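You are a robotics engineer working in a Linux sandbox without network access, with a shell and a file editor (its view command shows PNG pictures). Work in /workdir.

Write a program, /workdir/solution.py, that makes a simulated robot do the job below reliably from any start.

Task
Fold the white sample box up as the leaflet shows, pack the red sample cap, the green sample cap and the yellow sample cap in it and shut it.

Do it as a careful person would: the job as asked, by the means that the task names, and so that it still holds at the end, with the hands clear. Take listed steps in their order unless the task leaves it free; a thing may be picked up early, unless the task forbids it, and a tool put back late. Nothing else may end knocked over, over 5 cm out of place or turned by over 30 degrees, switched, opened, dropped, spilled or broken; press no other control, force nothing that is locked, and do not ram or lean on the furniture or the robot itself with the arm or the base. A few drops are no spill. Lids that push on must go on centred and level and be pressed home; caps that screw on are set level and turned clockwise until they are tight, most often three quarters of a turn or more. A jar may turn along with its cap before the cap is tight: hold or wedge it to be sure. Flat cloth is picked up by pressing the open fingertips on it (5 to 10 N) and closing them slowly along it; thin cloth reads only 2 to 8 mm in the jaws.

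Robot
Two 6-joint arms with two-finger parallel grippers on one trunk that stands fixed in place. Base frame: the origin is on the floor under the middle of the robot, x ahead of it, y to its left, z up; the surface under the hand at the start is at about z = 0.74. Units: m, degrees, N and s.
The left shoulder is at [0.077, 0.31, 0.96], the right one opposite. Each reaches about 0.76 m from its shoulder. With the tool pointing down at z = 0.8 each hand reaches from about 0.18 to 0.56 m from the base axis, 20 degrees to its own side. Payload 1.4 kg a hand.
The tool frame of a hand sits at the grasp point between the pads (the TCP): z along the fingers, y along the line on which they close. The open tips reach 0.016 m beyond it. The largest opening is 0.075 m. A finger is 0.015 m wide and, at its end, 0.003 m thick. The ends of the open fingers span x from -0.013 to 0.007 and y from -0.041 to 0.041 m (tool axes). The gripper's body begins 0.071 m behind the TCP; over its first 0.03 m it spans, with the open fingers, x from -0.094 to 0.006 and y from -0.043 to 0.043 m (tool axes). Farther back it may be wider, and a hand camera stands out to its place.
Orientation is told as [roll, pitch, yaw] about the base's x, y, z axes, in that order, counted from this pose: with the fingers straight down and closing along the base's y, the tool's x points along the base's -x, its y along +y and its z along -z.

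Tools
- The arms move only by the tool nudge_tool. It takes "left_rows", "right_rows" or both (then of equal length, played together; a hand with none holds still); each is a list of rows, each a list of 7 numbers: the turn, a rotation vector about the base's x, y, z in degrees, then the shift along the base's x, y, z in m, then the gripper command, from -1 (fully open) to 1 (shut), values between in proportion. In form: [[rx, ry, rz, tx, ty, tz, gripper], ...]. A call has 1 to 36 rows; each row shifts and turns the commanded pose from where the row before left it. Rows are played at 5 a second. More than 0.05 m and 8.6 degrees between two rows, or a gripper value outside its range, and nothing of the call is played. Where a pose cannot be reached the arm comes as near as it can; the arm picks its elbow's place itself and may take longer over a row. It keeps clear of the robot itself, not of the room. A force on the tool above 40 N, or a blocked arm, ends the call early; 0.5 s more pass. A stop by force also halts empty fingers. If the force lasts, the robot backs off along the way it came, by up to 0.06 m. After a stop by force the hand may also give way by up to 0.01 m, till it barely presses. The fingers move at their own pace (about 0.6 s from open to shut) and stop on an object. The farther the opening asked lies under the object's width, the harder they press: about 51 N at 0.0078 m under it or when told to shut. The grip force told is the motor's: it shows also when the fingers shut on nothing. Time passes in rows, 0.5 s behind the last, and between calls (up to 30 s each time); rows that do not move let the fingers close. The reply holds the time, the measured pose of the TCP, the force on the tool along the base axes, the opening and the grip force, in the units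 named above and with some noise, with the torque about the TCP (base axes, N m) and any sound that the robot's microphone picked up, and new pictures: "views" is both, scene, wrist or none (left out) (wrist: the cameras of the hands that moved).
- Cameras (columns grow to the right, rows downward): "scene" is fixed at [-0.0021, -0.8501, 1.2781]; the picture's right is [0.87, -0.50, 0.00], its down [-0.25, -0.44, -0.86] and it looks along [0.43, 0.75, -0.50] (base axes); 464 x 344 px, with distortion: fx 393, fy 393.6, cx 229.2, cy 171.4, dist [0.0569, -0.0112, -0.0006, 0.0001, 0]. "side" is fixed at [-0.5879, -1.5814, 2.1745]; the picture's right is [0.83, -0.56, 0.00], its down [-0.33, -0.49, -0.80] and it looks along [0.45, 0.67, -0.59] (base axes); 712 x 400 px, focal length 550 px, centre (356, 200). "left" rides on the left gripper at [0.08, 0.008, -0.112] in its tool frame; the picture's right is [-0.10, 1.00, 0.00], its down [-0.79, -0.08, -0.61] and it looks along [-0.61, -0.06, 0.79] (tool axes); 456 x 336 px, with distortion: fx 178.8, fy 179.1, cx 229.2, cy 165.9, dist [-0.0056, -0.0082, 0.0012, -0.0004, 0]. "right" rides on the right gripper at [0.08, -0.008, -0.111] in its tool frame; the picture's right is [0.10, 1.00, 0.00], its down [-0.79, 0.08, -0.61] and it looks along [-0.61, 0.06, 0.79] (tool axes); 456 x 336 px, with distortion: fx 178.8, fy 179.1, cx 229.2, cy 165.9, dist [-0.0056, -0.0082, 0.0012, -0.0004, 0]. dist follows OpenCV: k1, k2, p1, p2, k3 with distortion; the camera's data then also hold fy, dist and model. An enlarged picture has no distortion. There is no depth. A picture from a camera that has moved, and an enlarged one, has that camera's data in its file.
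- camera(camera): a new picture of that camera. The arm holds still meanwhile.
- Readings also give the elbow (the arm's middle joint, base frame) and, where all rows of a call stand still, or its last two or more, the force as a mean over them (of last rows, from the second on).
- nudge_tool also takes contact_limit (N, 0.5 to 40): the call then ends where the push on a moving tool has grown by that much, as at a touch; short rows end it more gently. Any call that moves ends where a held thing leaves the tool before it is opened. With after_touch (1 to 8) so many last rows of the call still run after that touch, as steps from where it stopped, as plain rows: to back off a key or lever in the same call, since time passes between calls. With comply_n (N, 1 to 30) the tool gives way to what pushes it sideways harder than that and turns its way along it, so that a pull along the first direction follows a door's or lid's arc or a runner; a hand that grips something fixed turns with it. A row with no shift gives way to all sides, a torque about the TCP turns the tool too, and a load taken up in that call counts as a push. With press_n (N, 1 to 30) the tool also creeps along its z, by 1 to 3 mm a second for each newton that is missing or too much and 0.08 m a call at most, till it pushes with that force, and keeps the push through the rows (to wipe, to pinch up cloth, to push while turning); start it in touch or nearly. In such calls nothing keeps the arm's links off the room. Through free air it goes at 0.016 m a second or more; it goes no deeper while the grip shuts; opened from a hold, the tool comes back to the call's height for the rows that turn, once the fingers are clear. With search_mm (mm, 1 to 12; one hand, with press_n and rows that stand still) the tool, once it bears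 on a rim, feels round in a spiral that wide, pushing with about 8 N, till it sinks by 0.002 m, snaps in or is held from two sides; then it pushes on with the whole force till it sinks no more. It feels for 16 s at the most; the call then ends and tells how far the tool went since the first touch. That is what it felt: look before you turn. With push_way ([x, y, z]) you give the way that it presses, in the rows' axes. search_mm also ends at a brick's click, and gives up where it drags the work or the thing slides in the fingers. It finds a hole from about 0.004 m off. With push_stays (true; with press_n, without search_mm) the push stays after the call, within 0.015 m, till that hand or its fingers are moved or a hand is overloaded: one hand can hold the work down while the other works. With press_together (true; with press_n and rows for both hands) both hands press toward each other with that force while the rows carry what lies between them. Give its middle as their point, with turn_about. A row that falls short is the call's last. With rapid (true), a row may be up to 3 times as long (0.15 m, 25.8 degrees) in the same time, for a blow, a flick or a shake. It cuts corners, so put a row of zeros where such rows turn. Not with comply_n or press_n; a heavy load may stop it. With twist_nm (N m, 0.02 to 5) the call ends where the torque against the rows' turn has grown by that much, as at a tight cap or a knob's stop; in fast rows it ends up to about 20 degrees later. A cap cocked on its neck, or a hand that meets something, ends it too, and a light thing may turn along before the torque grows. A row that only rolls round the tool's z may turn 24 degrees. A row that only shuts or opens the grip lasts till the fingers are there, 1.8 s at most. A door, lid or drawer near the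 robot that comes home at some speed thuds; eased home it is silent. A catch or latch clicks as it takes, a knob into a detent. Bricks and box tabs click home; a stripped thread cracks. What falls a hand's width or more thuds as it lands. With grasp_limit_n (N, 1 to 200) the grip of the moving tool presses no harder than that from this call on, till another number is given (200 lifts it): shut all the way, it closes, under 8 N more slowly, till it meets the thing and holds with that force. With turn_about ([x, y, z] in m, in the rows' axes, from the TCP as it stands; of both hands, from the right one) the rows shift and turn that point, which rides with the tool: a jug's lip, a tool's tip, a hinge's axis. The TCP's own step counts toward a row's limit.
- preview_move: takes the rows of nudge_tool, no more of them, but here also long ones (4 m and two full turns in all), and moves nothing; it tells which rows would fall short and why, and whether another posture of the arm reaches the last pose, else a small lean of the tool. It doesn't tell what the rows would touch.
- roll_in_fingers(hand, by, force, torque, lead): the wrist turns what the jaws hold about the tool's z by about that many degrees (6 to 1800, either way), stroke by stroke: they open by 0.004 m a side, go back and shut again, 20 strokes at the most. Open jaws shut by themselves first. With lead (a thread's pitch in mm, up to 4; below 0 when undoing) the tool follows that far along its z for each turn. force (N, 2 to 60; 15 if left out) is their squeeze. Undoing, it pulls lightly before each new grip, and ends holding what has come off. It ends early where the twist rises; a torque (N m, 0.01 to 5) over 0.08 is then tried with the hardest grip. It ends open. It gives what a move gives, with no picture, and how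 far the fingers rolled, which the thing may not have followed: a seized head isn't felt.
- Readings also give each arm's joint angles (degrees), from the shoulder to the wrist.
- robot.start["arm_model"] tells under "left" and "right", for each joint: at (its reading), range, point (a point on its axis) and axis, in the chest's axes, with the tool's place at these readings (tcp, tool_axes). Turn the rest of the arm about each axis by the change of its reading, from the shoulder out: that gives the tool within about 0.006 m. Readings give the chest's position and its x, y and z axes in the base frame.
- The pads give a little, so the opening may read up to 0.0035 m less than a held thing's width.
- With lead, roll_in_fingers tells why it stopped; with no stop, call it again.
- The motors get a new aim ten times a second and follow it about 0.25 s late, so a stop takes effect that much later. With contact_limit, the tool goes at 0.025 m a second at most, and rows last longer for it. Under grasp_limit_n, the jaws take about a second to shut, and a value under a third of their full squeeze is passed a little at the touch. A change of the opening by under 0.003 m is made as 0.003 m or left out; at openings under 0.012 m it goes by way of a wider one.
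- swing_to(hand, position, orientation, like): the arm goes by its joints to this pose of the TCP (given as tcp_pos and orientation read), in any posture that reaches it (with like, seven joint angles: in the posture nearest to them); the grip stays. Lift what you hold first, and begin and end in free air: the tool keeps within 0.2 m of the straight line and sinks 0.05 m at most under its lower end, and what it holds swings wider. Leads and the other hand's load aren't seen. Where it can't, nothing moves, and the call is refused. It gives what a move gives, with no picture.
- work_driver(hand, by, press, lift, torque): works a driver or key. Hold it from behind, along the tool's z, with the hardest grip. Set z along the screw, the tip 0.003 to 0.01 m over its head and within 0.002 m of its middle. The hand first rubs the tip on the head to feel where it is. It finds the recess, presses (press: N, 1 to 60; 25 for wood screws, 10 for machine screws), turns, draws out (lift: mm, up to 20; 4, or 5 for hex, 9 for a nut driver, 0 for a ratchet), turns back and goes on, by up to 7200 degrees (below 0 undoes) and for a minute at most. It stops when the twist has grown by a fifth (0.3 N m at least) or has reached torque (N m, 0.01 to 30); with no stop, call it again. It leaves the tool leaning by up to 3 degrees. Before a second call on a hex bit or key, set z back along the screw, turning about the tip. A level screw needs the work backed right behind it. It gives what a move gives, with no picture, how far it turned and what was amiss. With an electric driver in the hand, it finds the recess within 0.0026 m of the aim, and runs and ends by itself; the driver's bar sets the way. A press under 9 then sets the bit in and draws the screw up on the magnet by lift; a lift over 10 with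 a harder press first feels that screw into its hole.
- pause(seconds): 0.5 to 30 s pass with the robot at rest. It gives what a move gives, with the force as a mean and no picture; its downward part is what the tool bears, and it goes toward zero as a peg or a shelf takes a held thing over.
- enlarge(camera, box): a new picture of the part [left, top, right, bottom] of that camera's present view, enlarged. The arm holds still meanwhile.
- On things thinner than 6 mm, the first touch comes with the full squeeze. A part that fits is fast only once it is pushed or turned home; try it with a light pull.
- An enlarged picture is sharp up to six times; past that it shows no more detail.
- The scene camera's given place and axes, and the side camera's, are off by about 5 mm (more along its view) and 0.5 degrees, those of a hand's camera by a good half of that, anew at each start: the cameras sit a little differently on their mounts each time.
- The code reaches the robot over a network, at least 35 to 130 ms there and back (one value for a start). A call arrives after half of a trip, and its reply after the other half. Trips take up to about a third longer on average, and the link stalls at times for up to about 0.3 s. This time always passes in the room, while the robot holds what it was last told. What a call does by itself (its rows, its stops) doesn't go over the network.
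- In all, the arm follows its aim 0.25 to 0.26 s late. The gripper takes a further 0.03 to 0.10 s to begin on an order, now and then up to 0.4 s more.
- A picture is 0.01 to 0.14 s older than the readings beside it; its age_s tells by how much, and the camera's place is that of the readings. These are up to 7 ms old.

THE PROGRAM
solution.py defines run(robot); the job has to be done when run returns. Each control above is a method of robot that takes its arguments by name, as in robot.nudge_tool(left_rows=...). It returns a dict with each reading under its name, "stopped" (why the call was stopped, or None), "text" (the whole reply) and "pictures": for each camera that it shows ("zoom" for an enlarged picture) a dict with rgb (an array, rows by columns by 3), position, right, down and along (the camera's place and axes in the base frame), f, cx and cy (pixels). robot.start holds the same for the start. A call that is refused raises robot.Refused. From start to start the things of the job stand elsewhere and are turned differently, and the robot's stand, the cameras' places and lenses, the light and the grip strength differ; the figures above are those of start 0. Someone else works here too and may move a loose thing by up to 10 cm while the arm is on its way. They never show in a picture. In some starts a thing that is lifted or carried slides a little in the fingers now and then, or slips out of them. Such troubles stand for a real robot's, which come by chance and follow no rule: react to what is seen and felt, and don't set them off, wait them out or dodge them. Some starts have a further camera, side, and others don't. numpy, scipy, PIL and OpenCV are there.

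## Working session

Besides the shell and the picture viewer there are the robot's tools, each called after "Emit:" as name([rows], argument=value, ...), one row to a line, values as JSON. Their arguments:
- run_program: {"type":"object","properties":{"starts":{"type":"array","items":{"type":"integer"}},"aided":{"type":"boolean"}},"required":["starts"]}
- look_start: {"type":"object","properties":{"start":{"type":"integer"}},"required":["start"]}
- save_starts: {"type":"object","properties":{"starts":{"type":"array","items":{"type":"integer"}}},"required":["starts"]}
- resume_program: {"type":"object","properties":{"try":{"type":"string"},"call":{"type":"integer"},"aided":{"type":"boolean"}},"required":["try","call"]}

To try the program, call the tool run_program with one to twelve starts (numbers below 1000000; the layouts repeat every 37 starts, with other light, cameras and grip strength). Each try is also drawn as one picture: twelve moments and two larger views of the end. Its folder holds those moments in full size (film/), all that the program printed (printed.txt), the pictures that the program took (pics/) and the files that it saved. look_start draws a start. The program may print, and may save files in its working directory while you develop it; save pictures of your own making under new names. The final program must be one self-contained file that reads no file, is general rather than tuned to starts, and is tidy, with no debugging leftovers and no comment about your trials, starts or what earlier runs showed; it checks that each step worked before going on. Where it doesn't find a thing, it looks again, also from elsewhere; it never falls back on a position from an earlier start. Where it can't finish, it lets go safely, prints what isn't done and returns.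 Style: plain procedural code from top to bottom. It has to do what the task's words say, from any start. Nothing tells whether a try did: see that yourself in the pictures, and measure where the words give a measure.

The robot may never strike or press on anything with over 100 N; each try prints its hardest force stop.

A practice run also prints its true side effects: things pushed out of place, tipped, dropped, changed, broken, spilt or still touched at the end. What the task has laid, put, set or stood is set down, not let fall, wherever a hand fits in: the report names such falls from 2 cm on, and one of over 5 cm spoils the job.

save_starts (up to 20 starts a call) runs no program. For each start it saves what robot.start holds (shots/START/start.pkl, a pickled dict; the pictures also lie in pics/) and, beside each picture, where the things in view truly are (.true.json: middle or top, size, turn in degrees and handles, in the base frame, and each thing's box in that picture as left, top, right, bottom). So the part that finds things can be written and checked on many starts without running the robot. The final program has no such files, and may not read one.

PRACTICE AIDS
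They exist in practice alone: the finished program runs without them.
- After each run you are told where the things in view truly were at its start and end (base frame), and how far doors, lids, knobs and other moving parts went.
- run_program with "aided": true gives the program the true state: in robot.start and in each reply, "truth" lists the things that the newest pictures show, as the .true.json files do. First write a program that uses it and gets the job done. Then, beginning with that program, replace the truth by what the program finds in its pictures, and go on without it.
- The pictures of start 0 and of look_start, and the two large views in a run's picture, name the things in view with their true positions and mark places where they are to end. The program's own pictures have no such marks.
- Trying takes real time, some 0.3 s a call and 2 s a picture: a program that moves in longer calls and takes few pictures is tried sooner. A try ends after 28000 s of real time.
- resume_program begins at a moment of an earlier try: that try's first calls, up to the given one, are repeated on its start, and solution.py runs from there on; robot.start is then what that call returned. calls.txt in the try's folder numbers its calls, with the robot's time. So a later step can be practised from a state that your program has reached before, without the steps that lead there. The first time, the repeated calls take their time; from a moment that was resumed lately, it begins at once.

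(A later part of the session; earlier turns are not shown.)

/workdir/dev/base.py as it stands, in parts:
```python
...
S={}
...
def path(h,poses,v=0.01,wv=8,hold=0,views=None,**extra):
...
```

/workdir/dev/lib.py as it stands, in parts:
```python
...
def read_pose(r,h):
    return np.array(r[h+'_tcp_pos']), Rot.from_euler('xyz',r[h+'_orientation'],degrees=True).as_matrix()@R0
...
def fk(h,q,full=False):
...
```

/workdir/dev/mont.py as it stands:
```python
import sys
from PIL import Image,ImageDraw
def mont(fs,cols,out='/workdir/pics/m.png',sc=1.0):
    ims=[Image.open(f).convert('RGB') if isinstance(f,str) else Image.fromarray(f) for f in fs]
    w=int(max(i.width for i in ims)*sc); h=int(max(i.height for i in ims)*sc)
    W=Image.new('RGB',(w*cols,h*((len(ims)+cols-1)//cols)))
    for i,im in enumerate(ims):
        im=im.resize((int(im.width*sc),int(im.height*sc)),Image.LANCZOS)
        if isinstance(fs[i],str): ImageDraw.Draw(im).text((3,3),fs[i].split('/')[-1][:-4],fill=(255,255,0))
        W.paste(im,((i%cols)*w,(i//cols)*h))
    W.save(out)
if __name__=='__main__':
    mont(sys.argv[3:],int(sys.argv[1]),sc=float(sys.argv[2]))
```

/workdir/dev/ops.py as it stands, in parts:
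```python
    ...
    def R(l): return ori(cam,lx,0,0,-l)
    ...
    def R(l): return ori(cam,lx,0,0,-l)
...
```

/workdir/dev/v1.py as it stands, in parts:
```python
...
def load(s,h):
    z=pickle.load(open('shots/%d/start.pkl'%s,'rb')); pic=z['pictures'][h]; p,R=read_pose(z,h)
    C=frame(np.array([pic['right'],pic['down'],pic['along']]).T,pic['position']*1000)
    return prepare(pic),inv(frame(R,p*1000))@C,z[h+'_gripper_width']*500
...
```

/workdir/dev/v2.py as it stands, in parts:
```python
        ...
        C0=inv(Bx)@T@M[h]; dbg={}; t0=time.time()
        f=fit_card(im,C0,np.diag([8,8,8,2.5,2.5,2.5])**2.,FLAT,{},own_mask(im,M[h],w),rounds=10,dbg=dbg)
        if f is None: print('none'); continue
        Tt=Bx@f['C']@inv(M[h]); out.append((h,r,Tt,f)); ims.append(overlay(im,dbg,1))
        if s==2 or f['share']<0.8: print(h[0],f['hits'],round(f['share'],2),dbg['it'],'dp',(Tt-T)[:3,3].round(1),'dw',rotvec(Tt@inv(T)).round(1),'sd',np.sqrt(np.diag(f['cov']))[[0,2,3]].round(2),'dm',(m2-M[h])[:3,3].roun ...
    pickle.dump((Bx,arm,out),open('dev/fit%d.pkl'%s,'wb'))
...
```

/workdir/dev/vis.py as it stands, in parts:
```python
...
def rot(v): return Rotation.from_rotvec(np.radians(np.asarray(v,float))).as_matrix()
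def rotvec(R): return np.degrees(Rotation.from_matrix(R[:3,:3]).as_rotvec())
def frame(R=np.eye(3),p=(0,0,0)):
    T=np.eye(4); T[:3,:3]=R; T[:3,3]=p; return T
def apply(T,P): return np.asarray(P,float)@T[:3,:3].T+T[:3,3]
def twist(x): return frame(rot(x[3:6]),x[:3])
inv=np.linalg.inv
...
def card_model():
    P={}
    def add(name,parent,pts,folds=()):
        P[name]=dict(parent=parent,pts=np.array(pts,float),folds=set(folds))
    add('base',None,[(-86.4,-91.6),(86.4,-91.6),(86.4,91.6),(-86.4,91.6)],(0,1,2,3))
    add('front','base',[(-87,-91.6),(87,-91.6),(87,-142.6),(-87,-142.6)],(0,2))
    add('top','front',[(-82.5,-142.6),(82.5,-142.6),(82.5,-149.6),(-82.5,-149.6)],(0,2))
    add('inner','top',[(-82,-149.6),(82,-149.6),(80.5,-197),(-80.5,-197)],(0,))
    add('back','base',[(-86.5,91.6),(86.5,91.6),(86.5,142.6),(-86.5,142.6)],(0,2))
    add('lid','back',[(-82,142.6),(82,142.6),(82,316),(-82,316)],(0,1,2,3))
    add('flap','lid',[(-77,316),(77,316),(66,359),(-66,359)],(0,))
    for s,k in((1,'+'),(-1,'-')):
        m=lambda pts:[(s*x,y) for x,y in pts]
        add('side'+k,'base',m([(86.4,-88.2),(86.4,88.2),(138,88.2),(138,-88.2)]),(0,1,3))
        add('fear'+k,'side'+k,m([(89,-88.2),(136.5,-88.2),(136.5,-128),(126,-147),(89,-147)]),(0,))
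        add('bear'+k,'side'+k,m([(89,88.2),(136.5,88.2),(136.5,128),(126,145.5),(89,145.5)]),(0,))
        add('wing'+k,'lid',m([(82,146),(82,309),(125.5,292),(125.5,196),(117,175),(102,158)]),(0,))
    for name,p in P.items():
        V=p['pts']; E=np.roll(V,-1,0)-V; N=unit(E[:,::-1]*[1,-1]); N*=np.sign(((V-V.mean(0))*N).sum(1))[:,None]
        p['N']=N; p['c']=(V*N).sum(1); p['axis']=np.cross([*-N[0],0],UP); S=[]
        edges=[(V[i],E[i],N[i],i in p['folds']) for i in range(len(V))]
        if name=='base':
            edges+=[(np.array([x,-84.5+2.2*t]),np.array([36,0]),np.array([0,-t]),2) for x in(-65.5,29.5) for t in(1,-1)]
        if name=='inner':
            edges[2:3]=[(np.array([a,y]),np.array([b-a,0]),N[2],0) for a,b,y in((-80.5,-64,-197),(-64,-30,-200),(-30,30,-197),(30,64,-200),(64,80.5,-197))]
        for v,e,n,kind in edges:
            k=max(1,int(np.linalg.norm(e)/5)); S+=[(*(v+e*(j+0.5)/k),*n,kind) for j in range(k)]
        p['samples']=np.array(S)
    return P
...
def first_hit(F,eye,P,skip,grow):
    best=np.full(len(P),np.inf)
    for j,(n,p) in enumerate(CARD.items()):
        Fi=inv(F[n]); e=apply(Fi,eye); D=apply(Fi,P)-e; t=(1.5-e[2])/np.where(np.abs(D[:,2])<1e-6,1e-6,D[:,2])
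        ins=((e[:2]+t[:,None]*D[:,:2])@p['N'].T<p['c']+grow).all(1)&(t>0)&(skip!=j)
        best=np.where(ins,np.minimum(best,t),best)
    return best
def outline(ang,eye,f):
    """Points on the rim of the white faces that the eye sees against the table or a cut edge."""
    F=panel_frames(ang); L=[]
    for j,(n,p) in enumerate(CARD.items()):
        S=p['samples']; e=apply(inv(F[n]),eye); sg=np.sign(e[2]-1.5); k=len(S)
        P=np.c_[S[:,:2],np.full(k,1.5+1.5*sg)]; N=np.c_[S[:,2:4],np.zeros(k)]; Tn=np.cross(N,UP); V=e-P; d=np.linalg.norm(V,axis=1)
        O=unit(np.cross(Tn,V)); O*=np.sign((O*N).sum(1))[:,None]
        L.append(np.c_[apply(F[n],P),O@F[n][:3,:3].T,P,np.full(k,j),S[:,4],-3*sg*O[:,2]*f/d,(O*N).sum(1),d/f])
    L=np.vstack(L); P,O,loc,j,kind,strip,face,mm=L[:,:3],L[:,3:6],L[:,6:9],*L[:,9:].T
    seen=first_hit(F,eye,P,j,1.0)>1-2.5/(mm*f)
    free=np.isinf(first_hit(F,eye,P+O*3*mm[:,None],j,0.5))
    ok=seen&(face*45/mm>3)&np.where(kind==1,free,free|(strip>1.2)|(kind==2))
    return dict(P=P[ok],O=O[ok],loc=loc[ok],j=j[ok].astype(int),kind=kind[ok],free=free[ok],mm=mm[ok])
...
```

View /workdir/pics/m.png

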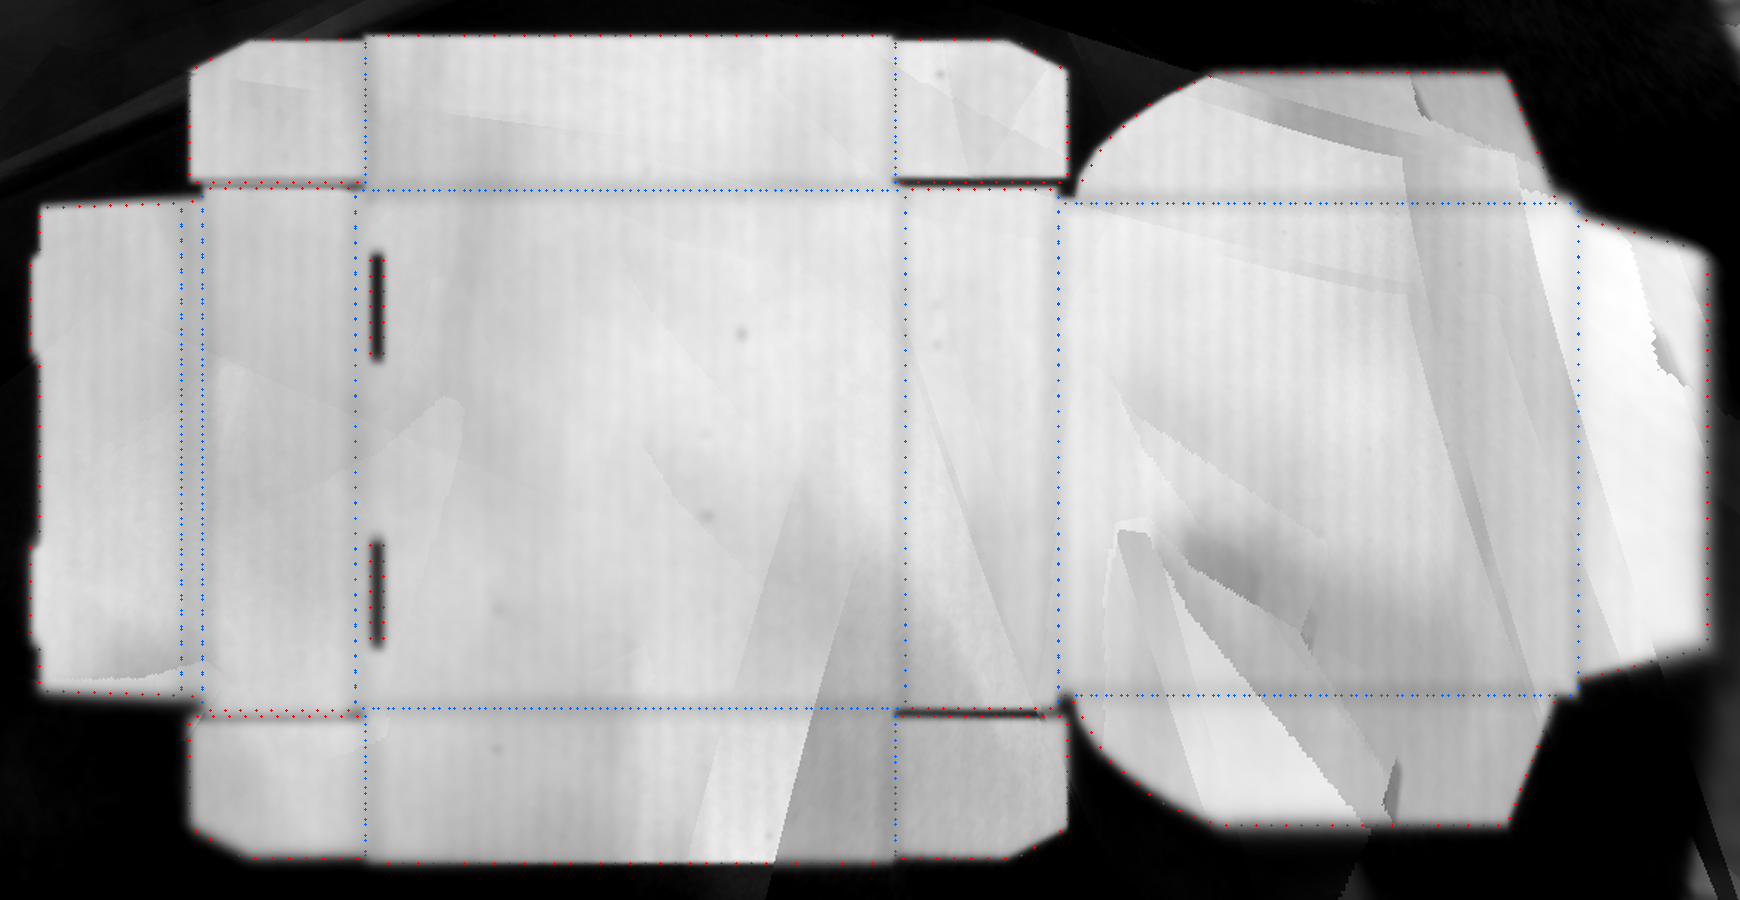

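```bash
cd /workdir; python3 - <<'EOF'
s=open('dev/vis.py').read()
s=s.replace("[(-87,-91.6),(87,-91.6),(87,-142.6),(-87,-142.6)]","[(-88,-91.6),(88,-91.6),(88,-142.6),(-88,-142.6)]")
s=s.replace("[(-82.5,-142.6),(82.5,-142.6),(82.5,-149.6),(-82.5,-149.6)]","[(-83.5,-142.6),(83.5,-142.6),(83.5,-149.6),(-83.5,-149.6)]")
s=s.replace("[(-82,-149.6),(82,-149.6),(80.5,-197),(-80.5,-197)]","[(-83.5,-149.6),(83.5,-149.6),(82,-197),(-82,-197)]").replace("(-80.5,-64,-197)","(-82,-64,-197)").replace("(64,80.5,-197)","(64,82,-197)")
s=s.replace("86.5,","87,")
s=s.replace("[(89,-88.2),(136.5,-88.2),(136.5,-128),(126,-147),(89,-147)]","[(89.7,-88.2),(136.1,-88.2),(136.1,-127.3),(126,-147),(89.7,-147)]").replace("[(89,88.2),(136.5,88.2),(136.5,128),(126,145.5),(89,145.5)]","[(89.7,88.2),(136.1,88.2),(136.1,127),(126,145.5),(89.7,145.5)]")
s=s.replace("(125.5,196),(117,175),(102,158)]","(125.5,196.5),(116,175),(103,159),(93,151.5)]")
s=s.replace("""    ok=seen&(face*45/mm>3)""","""    strip=strip*(first_hit(F,eye,mid,j,0.3)>1-1/(mm*f))
    ok=seen&(face*45/mm>3)""").replace("(O*N).sum(1),d/f])","(O*N).sum(1),d/f,apply(F[n],P-[0,0,2*sg])])").replace("P,O,loc,j,kind,strip,face,mm=L[:,:3],L[:,3:6],L[:,6:9],*L[:,9:].T","P,O,loc,mid,j,kind,strip,face,mm=L[:,:3],L[:,3:6],L[:,6:9],L[:,14:],*L[:,9:14].T")
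s=s.replace("np.isinf(first_hit(F,eye,P+O*3*mm[:,None],j,0.5))","np.isinf(first_hit(F,eye,P+O*3*mm[:,None],j,1.0))")
open('dev/vis.py','w').write(s)
s=open('dev/v2.py').read()
s=s.replace("if s==2 or f['share']<0.8","if f['share']<0.85").replace("np.diag([8,8,8,2.5,2.5,2.5])","np.diag([12,12,12,3,3,3])")
open('dev/v2.py','w').write(s)
EOF
python3 dev/v2.py; cat > dev/v4.py <<'EOF'
import sys,pickle; sys.path.insert(0,'dev')
from vis import *
import lib
from scipy.optimize import least_squares
def hand(r,h): p,R=lib.read_pose(r,h); return frame(R,p*1000)
MODE=sys.argv[1]
for s in (2,7,11):
    Bx,arm,out=pickle.load(open('dev/fit%d.pkl'%s,'rb')); lib.S['arm']=arm; D=[]
    for h,r,Tt,f in out:
        q=np.array(r[h+'_joint angles'])[lib.JI]; p,R,pts,axs,J=lib.fk(h,q,True); T=hand(r,h); C=Bx@f['C']
        m=[(0.9,(pts[1]+pts[2])/2,1),(0.6,(pts[2]+pts[3])/2,2),(0.35,pts[3],2),(0.35,pts[4],3),(0.9,p-R[:,2]*0.11,5)]
        tau=np.array([sum(np.cross(axs[j],c-pts[j])[2]*-9.81*k for k,c,l in m if l>=j) for j in range(6)])
        B6=np.kron(np.eye(2),Bx[:3,:3]); L=np.linalg.cholesky(inv(B6@f['cov']@B6.T+np.diag([.3,.3,.3,.05,.05,.05])**2)).T
        D.append((h,T,inv(Tt)@C,C,pts*1000,axs,tau,L,q))
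    def res(x,show=False):
        E=[]
        for h,T,M,C,pts,axs,tau,L,q in D:
            y=x[3:].reshape(2,-1)[int(h=='right')]; dq=y[:6]+y[6:12]*tau*('g' in MODE)+y[24:30]*np.radians(q)*('s' in MODE); Tn=np.eye(4)
            for j in range(6): R=rot(axs[j]*dq[j]); Tn=Tn@frame(R,pts[j]-R@pts[j])
            Tn=frame(p=pts[0])@twist(y[18:24]*('b' in MODE))@frame(p=-pts[0])@Tn@T@twist(y[12:18]*('m' in MODE))
            Bn=Bx@frame(rot([0,0,x[2]]),[x[0],x[1],0])@inv(Bx); Cp=inv(Bn)@Tn@M
            e=np.r_[C[:3,3]-Cp[:3,3],rotvec(C@inv(Cp))]; E.append(L@e)
            if show: Tt=C@inv(M); Tp=Cp@inv(M); E[-1]=np.r_[apply(Tt,[0,0,16])-apply(Tp,[0,0,16]),e[3:]]
        if show: return np.array(E)
        pri=np.tile(np.r_[[3]*6,[1]*6,[1,1,1,.3,.3,.3],[3,3,3,.5,.5,.5],[1]*6],2)
        return np.r_[np.ravel(E),x[:3]/[2,2,.5],x[3:]/pri]
    r=least_squares(res,np.zeros(63),loss='soft_l1'); E=res(r.x,True)
    print(s,'box',r.x[:3].round(1),'chi',np.sqrt((res(r.x)[:-63]**2).mean()).round(2),'tip rms',np.sqrt((E**2).mean(0)).round(2),'max',np.abs(E).max(0).round(1))
    if len(sys.argv)>2:
        for y in r.x[3:].reshape(2,-1): print('   ',*[y[i:i+6].round(2) for i in range(0,30,6) if np.abs(y[i:i+6]).max()>1e-3])
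EOF
for m in o og; do echo $m; python3 dev/v4.py $m; done;  echo ogm; python3 dev/v4.py ogm v; echo all; python3 dev/v4.py ogmbs v
```

```text
left mount [  79.1    7.9 -108.8] 0.9642857142857143
right mount [  77.9   -3.9 -106.7] 1.0
l 187 0.84 4 dp [-3.4  2.4 -2. ] dw [-1.6  2.3  3.7] sd [0.56 0.94 0.11] dm [ 0.3  0.  -0.2] 0.03s
l 182 0.84 4 dp [-2.8  2.8 -2.4] dw [-1.5  2.3  3.9] sd [0.55 1.   0.11] dm [ 0.3  0.  -0.1] 0.04s
left mount [  83.1    8.9 -114.1] 0.9464285714285714
right mount [  79.8   -7.3 -115.5] 0.9821428571428571
l 218 0.84 4 dp [ 0.1  3.5 -2.1] dw [-0.1  3.2  1.7] sd [1.04 1.89 0.16] dm [-0.2  0.   0.5] 0.04s
left mount [  77.4    7.5 -110.1] 0.7142857142857143
right mount [  81.7   -7.3 -113.7] 1.0
r 104 0.79 4 dp [-2.7  3.1  0.2] dw [ 1.3 -1.6 -1.5] sd [0.74 3.66 0.48] dm [-0.1 -0.   0.3] 0.03s
r 202 0.8 4 dp [-2.  -2.1 -0.1] dw [-0.  -2.3 -1.9] sd [0.79 0.95 0.14] dm [-0.  -0.   0.1] 0.04s
r 108 0.82 4 dp [-2.4  1.3  0.2] dw [ 1.1 -1.5 -1.8] sd [0.71 3.39 0.46] dm [-0.1 -0.   0.4] 0.03s
r 107 0.82 4 dp [-3.   2.1  0.6] dw [ 1.1 -1.6 -1.4] sd [0.73 3.45 0.47] dm [-0.1 -0.   0.4] 0.03s
l 259 0.85 4 dp [-1.  -3.3 -1.2] dw [ 0.6 -1.9  1. ] sd [0.51 0.75 0.09] dm [-0.  -0.1  0.6] 0.04s
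o
2 box [-0.8  0.5 -0.3] chi 2.28 tip rms [1.38 2.02 1.91 0.54 0.49 0.23] max [2.6 4.3 5.8 1.3 1.2 0.6]
7 box [ 5.5  2.9 -0.6] chi 2.55 tip rms [1.21 1.61 2.02 0.45 0.67 0.25] max [3.3 4.  5.  1.1 1.3 0.5]
11 box [-5.6 -1.6  0.4] chi 2.57 tip rms [1.44 1.52 1.77 0.45 0.47 0.26] max [5.  4.2 4.6 1.  0.8 0.7]
og
2 box [ 0.9  0.7 -0.3] chi 1.78 tip rms [1.15 1.66 1.94 0.43 0.42 0.25] max [2.7 3.4 6.1 0.9 1.4 0.6]
7 box [ 6.   2.2 -0.4] chi 2.05 tip rms [1.31 1.46 1.88 0.4  0.56 0.24] max [3.7 2.9 4.8 1.  1.  0.5]
11 box [-3.3 -2.7  0.4] chi 1.83 tip rms [1.04 1.82 1.55 0.32 0.54 0.27] max [2.1 5.2 3.6 0.6 1.  0.7]
ogm
2 box [ 1.7 -0.4 -0. ] chi 1.63 tip rms [1.12 1.69 1.77 0.45 0.36 0.26] max [2.5 3.5 5.8 1.1 1.2 0.7]
    [-0.63 -1.33  1.36 -0.72 -1.57  4.12] [0.   0.09 0.02 0.51 1.75 0.87] [ 2.12  0.84 -0.39  0.15  0.07 -0.08]
    [-0.53 -0.32  0.09 -0.62 -1.21 -0.88] [ 0.   -0.01  0.2   0.18 -0.83  1.55] [ 0.6   0.97  0.18  0.11 -0.27 -0.05]
7 box [ 6.6  1.1 -0.1] chi 1.67 tip rms [1.22 1.44 1.81 0.37 0.4  0.21] max [3.3 3.2 5.2 0.9 1.  0.4]
    [-0.44 -1.54  1.25 -0.19 -0.55  2.92] [-0.    0.11  0.06  0.67  0.49  0.81] [ 2.13  0.31  0.58 -0.3  -0.37 -0.04]
    [-0.58 -0.59  0.41  0.39 -0.97  0.14] [-0.   -0.    0.23  0.5  -0.24  0.54] [ 0.09  0.27  0.66 -0.57 -0.11 -0.01]
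11 box [-3.5 -4.2  0.6] chi 1.55 tip rms [1.01 1.89 1.25 0.41 0.4  0.24] max [2.2 5.7 3.5 0.9 0.6 0.7]
    [-0.12 -2.68  2.48 -1.16  0.85  1.29] [ 0.    0.22 -0.31  0.33  1.57  1.89] [ 1.79 -0.15  0.15 -0.2  -0.52  0.  ]
    [ 0.2  -1.38  0.96 -1.9  -0.64  0.7 ] [ 0.    0.05  0.1   0.12 -0.82  0.25] [ 0.01 -0.46 -0.29  0.03 -0.69  0.04]
all
2 box [0.1 0.2 0. ] chi 1.02 tip rms [0.7  1.04 1.51 0.27 0.29 0.23] max [1.3 2.1 3.5 0.6 1.  0.5]
    [ 0.21 -0.82 -0.25  0.24  0.39  4.87] [-0.    0.15  0.15 -0.25 -0.19  0.64] [ 0.9  -0.32 -0.09  0.3   0.11 -0.  ] [-0.11  3.36 -1.64  0.06 -0.64 -0.01] [-0.74 -0.46  0.11 -0.45 -1.03 -0.24]
    [-0.29  0.82  1.87 -0.76 -1.09 -0.75] [-0.    0.01 -0.3   0.85 -0.19  0.36] [ 0.07  0.49 -0.12  0.19  0.03 -0.03] [ 0.29 -2.43 -1.69 -0.47 -1.39 -0.01] [-0.11  0.1  -0.22  0.39 -0.6  -0.02]
7 box [1.9 0.3 0.1] chi 0.98 tip rms [0.86 0.77 1.18 0.17 0.26 0.2 ] max [2.3 2.  2.5 0.3 0.6 0.4]
    [0.01 0.26 0.5  0.32 0.33 3.57] [-0.    0.17  0.06  0.05 -0.15  0.04] [-0.01  0.37  0.98 -0.12 -0.11 -0.05] [ 0.96  1.62 -1.08  0.03 -1.71 -0.  ] [-0.4  -0.78 -0.   -0.3  -0.79 -0.04]
    [-0.36  0.42  1.71  0.56 -1.61  0.2 ] [ 0.   -0.02 -0.09  0.72  0.52 -0.27] [-0.24  0.2   0.25 -0.49  0.29 -0.01] [ 3.38 -1.63 -2.6  -0.4  -1.18 -0.01] [-0.07  0.19 -0.28 -0.07  0.09 -0.02]
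11 box [-1.3  0.1  0.1] chi 1.07 tip rms [0.84 1.29 0.68 0.2  0.13 0.21] max [1.8 5.1 1.4 0.4 0.3 0.6]
    [ 0.66 -0.1   0.76 -0.92  1.85  1.62] [-0.    0.11 -0.06 -0.16  0.14  0.84] [ 0.1  -0.37 -0.31  0.15 -0.31  0.02] [ 0.11 -0.75  0.99  0.06 -1.09 -0.02] [-0.27 -0.17 -0.02 -0.31 -0.4  -0.26]
    [-0.53  0.11  2.36 -1.46 -0.51  0.66] [ 0.    0.01 -0.13  0.7   0.05 -0.71] [-0.45 -0.36  0.33  0.13 -0.19  0.03] [-4.31 -0.09 -2.37 -0.   -1.39 -0.01] [-0.04 -0.02 -0.51 -0.45 -0.36  0.01]
```

```bash
cd /workdir; cat > dev/lay.py <<'EOF'
import json,glob,numpy as np
def layout(s):
    T={}
    for f in glob.glob('/workdir/shots/%d/pics/*.true.json'%s):
        d=json.load(open(f)); d=d if isinstance(d,list) else d.get('things',d)
        for t in d: T[t['name']]=t
    return T
if __name__=='__main__':
    L=[]
    for s in range(37):
        T=layout(s); c=lambda n:np.array(T[n].get('centre',T[n].get('top')))*1000 if n in T else np.full(3,np.nan)
        b=c('white sample box'); j=c('purple paste jar'); lf=c('box leaflet')
        L.append((j[0]-45,s,'%2d xe %3.0f jar y %3.0f teal %4.0f,%3.0f box %3.0f,%4.0f,%3.0f,%3.0f leaf %3.0f,%4.0f,%4.0f caps %s'%(s,j[0]-45,j[1],*c('teal box')[:2],b[0],b[1],b[2],T['white sample box']['yaw']%360,lf[0],lf[1],T.get('box leaflet',{}).get('yaw',np.nan),' '.join('%3.0f,%3.0f'%tuple(c(k+' sample cap')[:2]) for k in('red','green','yellow')))))
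    for l in sorted(L,key=lambda l:(np.nan_to_num(l[0]),l[1])): print(l[2])
    print(layout(0)['teal box'],layout(2).get('box leaflet'),layout(0)['red sample cap'])
EOF
python3 dev/lay.py
```

```text
21 xe nan jar y nan teal  nan,nan box 387,-109,741,157 leaf nan, nan, nan caps 366,214 536,247 267,183
34 xe nan jar y nan teal  nan,nan box 333,-141,741,148 leaf nan, nan, nan caps 284,113 428,134 525,158
 2 xe 190 jar y 345 teal  420,430 box 409,-180,741,172 leaf nan, nan, nan caps 278,177 496,147 381,129
 3 xe 190 jar y 245 teal  420,330 box 489,-146,741,171 leaf nan, nan, nan caps 236,162 401,129 273,-37
13 xe 190 jar y 345 teal  nan,nan box 402, -93,741,143 leaf nan, nan, nan caps 258,242 485,190 389,146
29 xe 190 jar y 295 teal  420,380 box 423,-169,741,165 leaf nan, nan, nan caps 275, 55 334,193 473,215
10 xe 240 jar y 245 teal  nan,nan box 423,-248,741,152 leaf nan, nan, nan caps 329, 58 379,154 273,165
12 xe 240 jar y 245 teal  nan,nan box 426,-192,741,223 leaf nan, nan, nan caps 420, 98 300,155 579, 24
14 xe 240 jar y 195 teal  470,280 box 401,-302,741,148 leaf nan, nan, nan caps 294, 35 428, 95 552, 28
17 xe 240 jar y 345 teal  nan,nan box 388,-146,741,220 leaf nan, nan, nan caps 334,160 474,127 603,252
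22 xe 240 jar y 395 teal  nan,nan box 482, -58,741,166 leaf nan, nan, nan caps 333,226 448,228 553,286
32 xe 240 jar y 345 teal  nan,nan box 466,-157,741,158 leaf nan, nan, nan caps 562,135 410,253 426,158
35 xe 240 jar y 395 teal  nan,nan box 414,-102,741,145 leaf nan, nan, nan caps 363,186 370,312 470,255
36 xe 240 jar y 245 teal  nan,nan box 478,-236,741,358 leaf nan, nan, nan caps 297, 85 612,143 439,152
 0 xe 290 jar y 295 teal  nan,nan box 533,-187,741,173 leaf nan, nan, nan caps 353,183 356,  6 591,193
 1 xe 290 jar y 295 teal  nan,nan box 505,-209,741,160 leaf nan, nan, nan caps 322,-41 330,138 649,199
 5 xe 290 jar y 245 teal  520,330 box 454,-226,741,193 leaf nan, nan, nan caps 333, 23 535,130 464, 35
 6 xe 290 jar y 395 teal  520,480 box 514,  64,741,163 leaf nan, nan, nan caps 373,306 319,205 622,302
 7 xe 290 jar y 295 teal  nan,nan box 467,-203,741,168 leaf nan, nan, nan caps 470,183 382,127 646,131
 8 xe 290 jar y 245 teal  520,330 box 467,-224,741,171 leaf nan, nan, nan caps 521, 21 680, 39 361,164
15 xe 290 jar y 245 teal  nan,nan box 492,-201,741,164 leaf nan, nan, nan caps 361, 20 482, 72 343,161
18 xe 290 jar y 395 teal  nan,nan box 415, -91,741,166 leaf nan, nan, nan caps 341,253 492,227 651,242
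19 xe 290 jar y 295 teal  nan,nan box 452,-128,741,153 leaf nan, nan, nan caps 640,115 501,206 533,103
20 xe 290 jar y 295 teal  nan,nan box 460,-249,741,219 leaf nan, nan, nan caps 368, 49 586,139 554, 35
24 xe 290 jar y 345 teal  nan,nan box 524,-148,741,176 leaf nan, nan, nan caps 371,122 516,146 677, 97
26 xe 290 jar y 295 teal  520,380 box 449,-278,741,201 leaf nan, nan, nan caps 521,199 481, 20 613,172
28 xe 290 jar y 195 teal  nan,nan box 467,-303,741,186 leaf nan, nan, nan caps 346, 13 433,  3 419,108
33 xe 290 jar y 245 teal  nan,nan box 501,-213,741,156 leaf nan, nan, nan caps 474, 54 395,148 655, 39
 4 xe 340 jar y 395 teal  nan,nan box 506,-145,741,178 leaf nan, nan, nan caps 403,203 742,218 594,281
 9 xe 340 jar y 345 teal  nan,nan box 493,-125,741,214 leaf nan, nan, nan caps 397,161 533,175 643,245
11 xe 340 jar y 345 teal  570,430 box 484,-158,741,203 leaf nan, nan, nan caps 483,157 437,251 593,143
16 xe 340 jar y 295 teal  570,380 box 478,-183,741,148 leaf nan, nan, nan caps 429,175 590,108 749,170
23 xe 340 jar y 295 teal  nan,nan box 497,-176,741,153 leaf nan, nan, nan caps 403,202 451,106 601, 68
25 xe 340 jar y 345 teal  nan,nan box 494,-191,741,182 leaf nan, nan, nan caps 388,130 632, 87 674,183
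27 xe 340 jar y 245 teal  nan,nan box 545,-194,741,133 leaf nan, nan, nan caps 453, 35 491,138 618, 61
30 xe 340 jar y 345 teal  nan,nan box 482,-157,741,159 leaf nan, nan, nan caps 473,244 411,124 624,192
31 xe 340 jar y 345 teal  nan,nan box 502,-161,741,212 leaf nan, nan, nan caps 453,248 516,120 652,169Traceback (most recent call last):
  File "/workdir/dev/lay.py", line 15, in <module>
    print(layout(0)['teal box'],layout(2).get('box leaflet'),layout(0)['red sample cap'])
          ~~~~~~~~~^^^^^^^^^^^^
KeyError: 'teal box'
```

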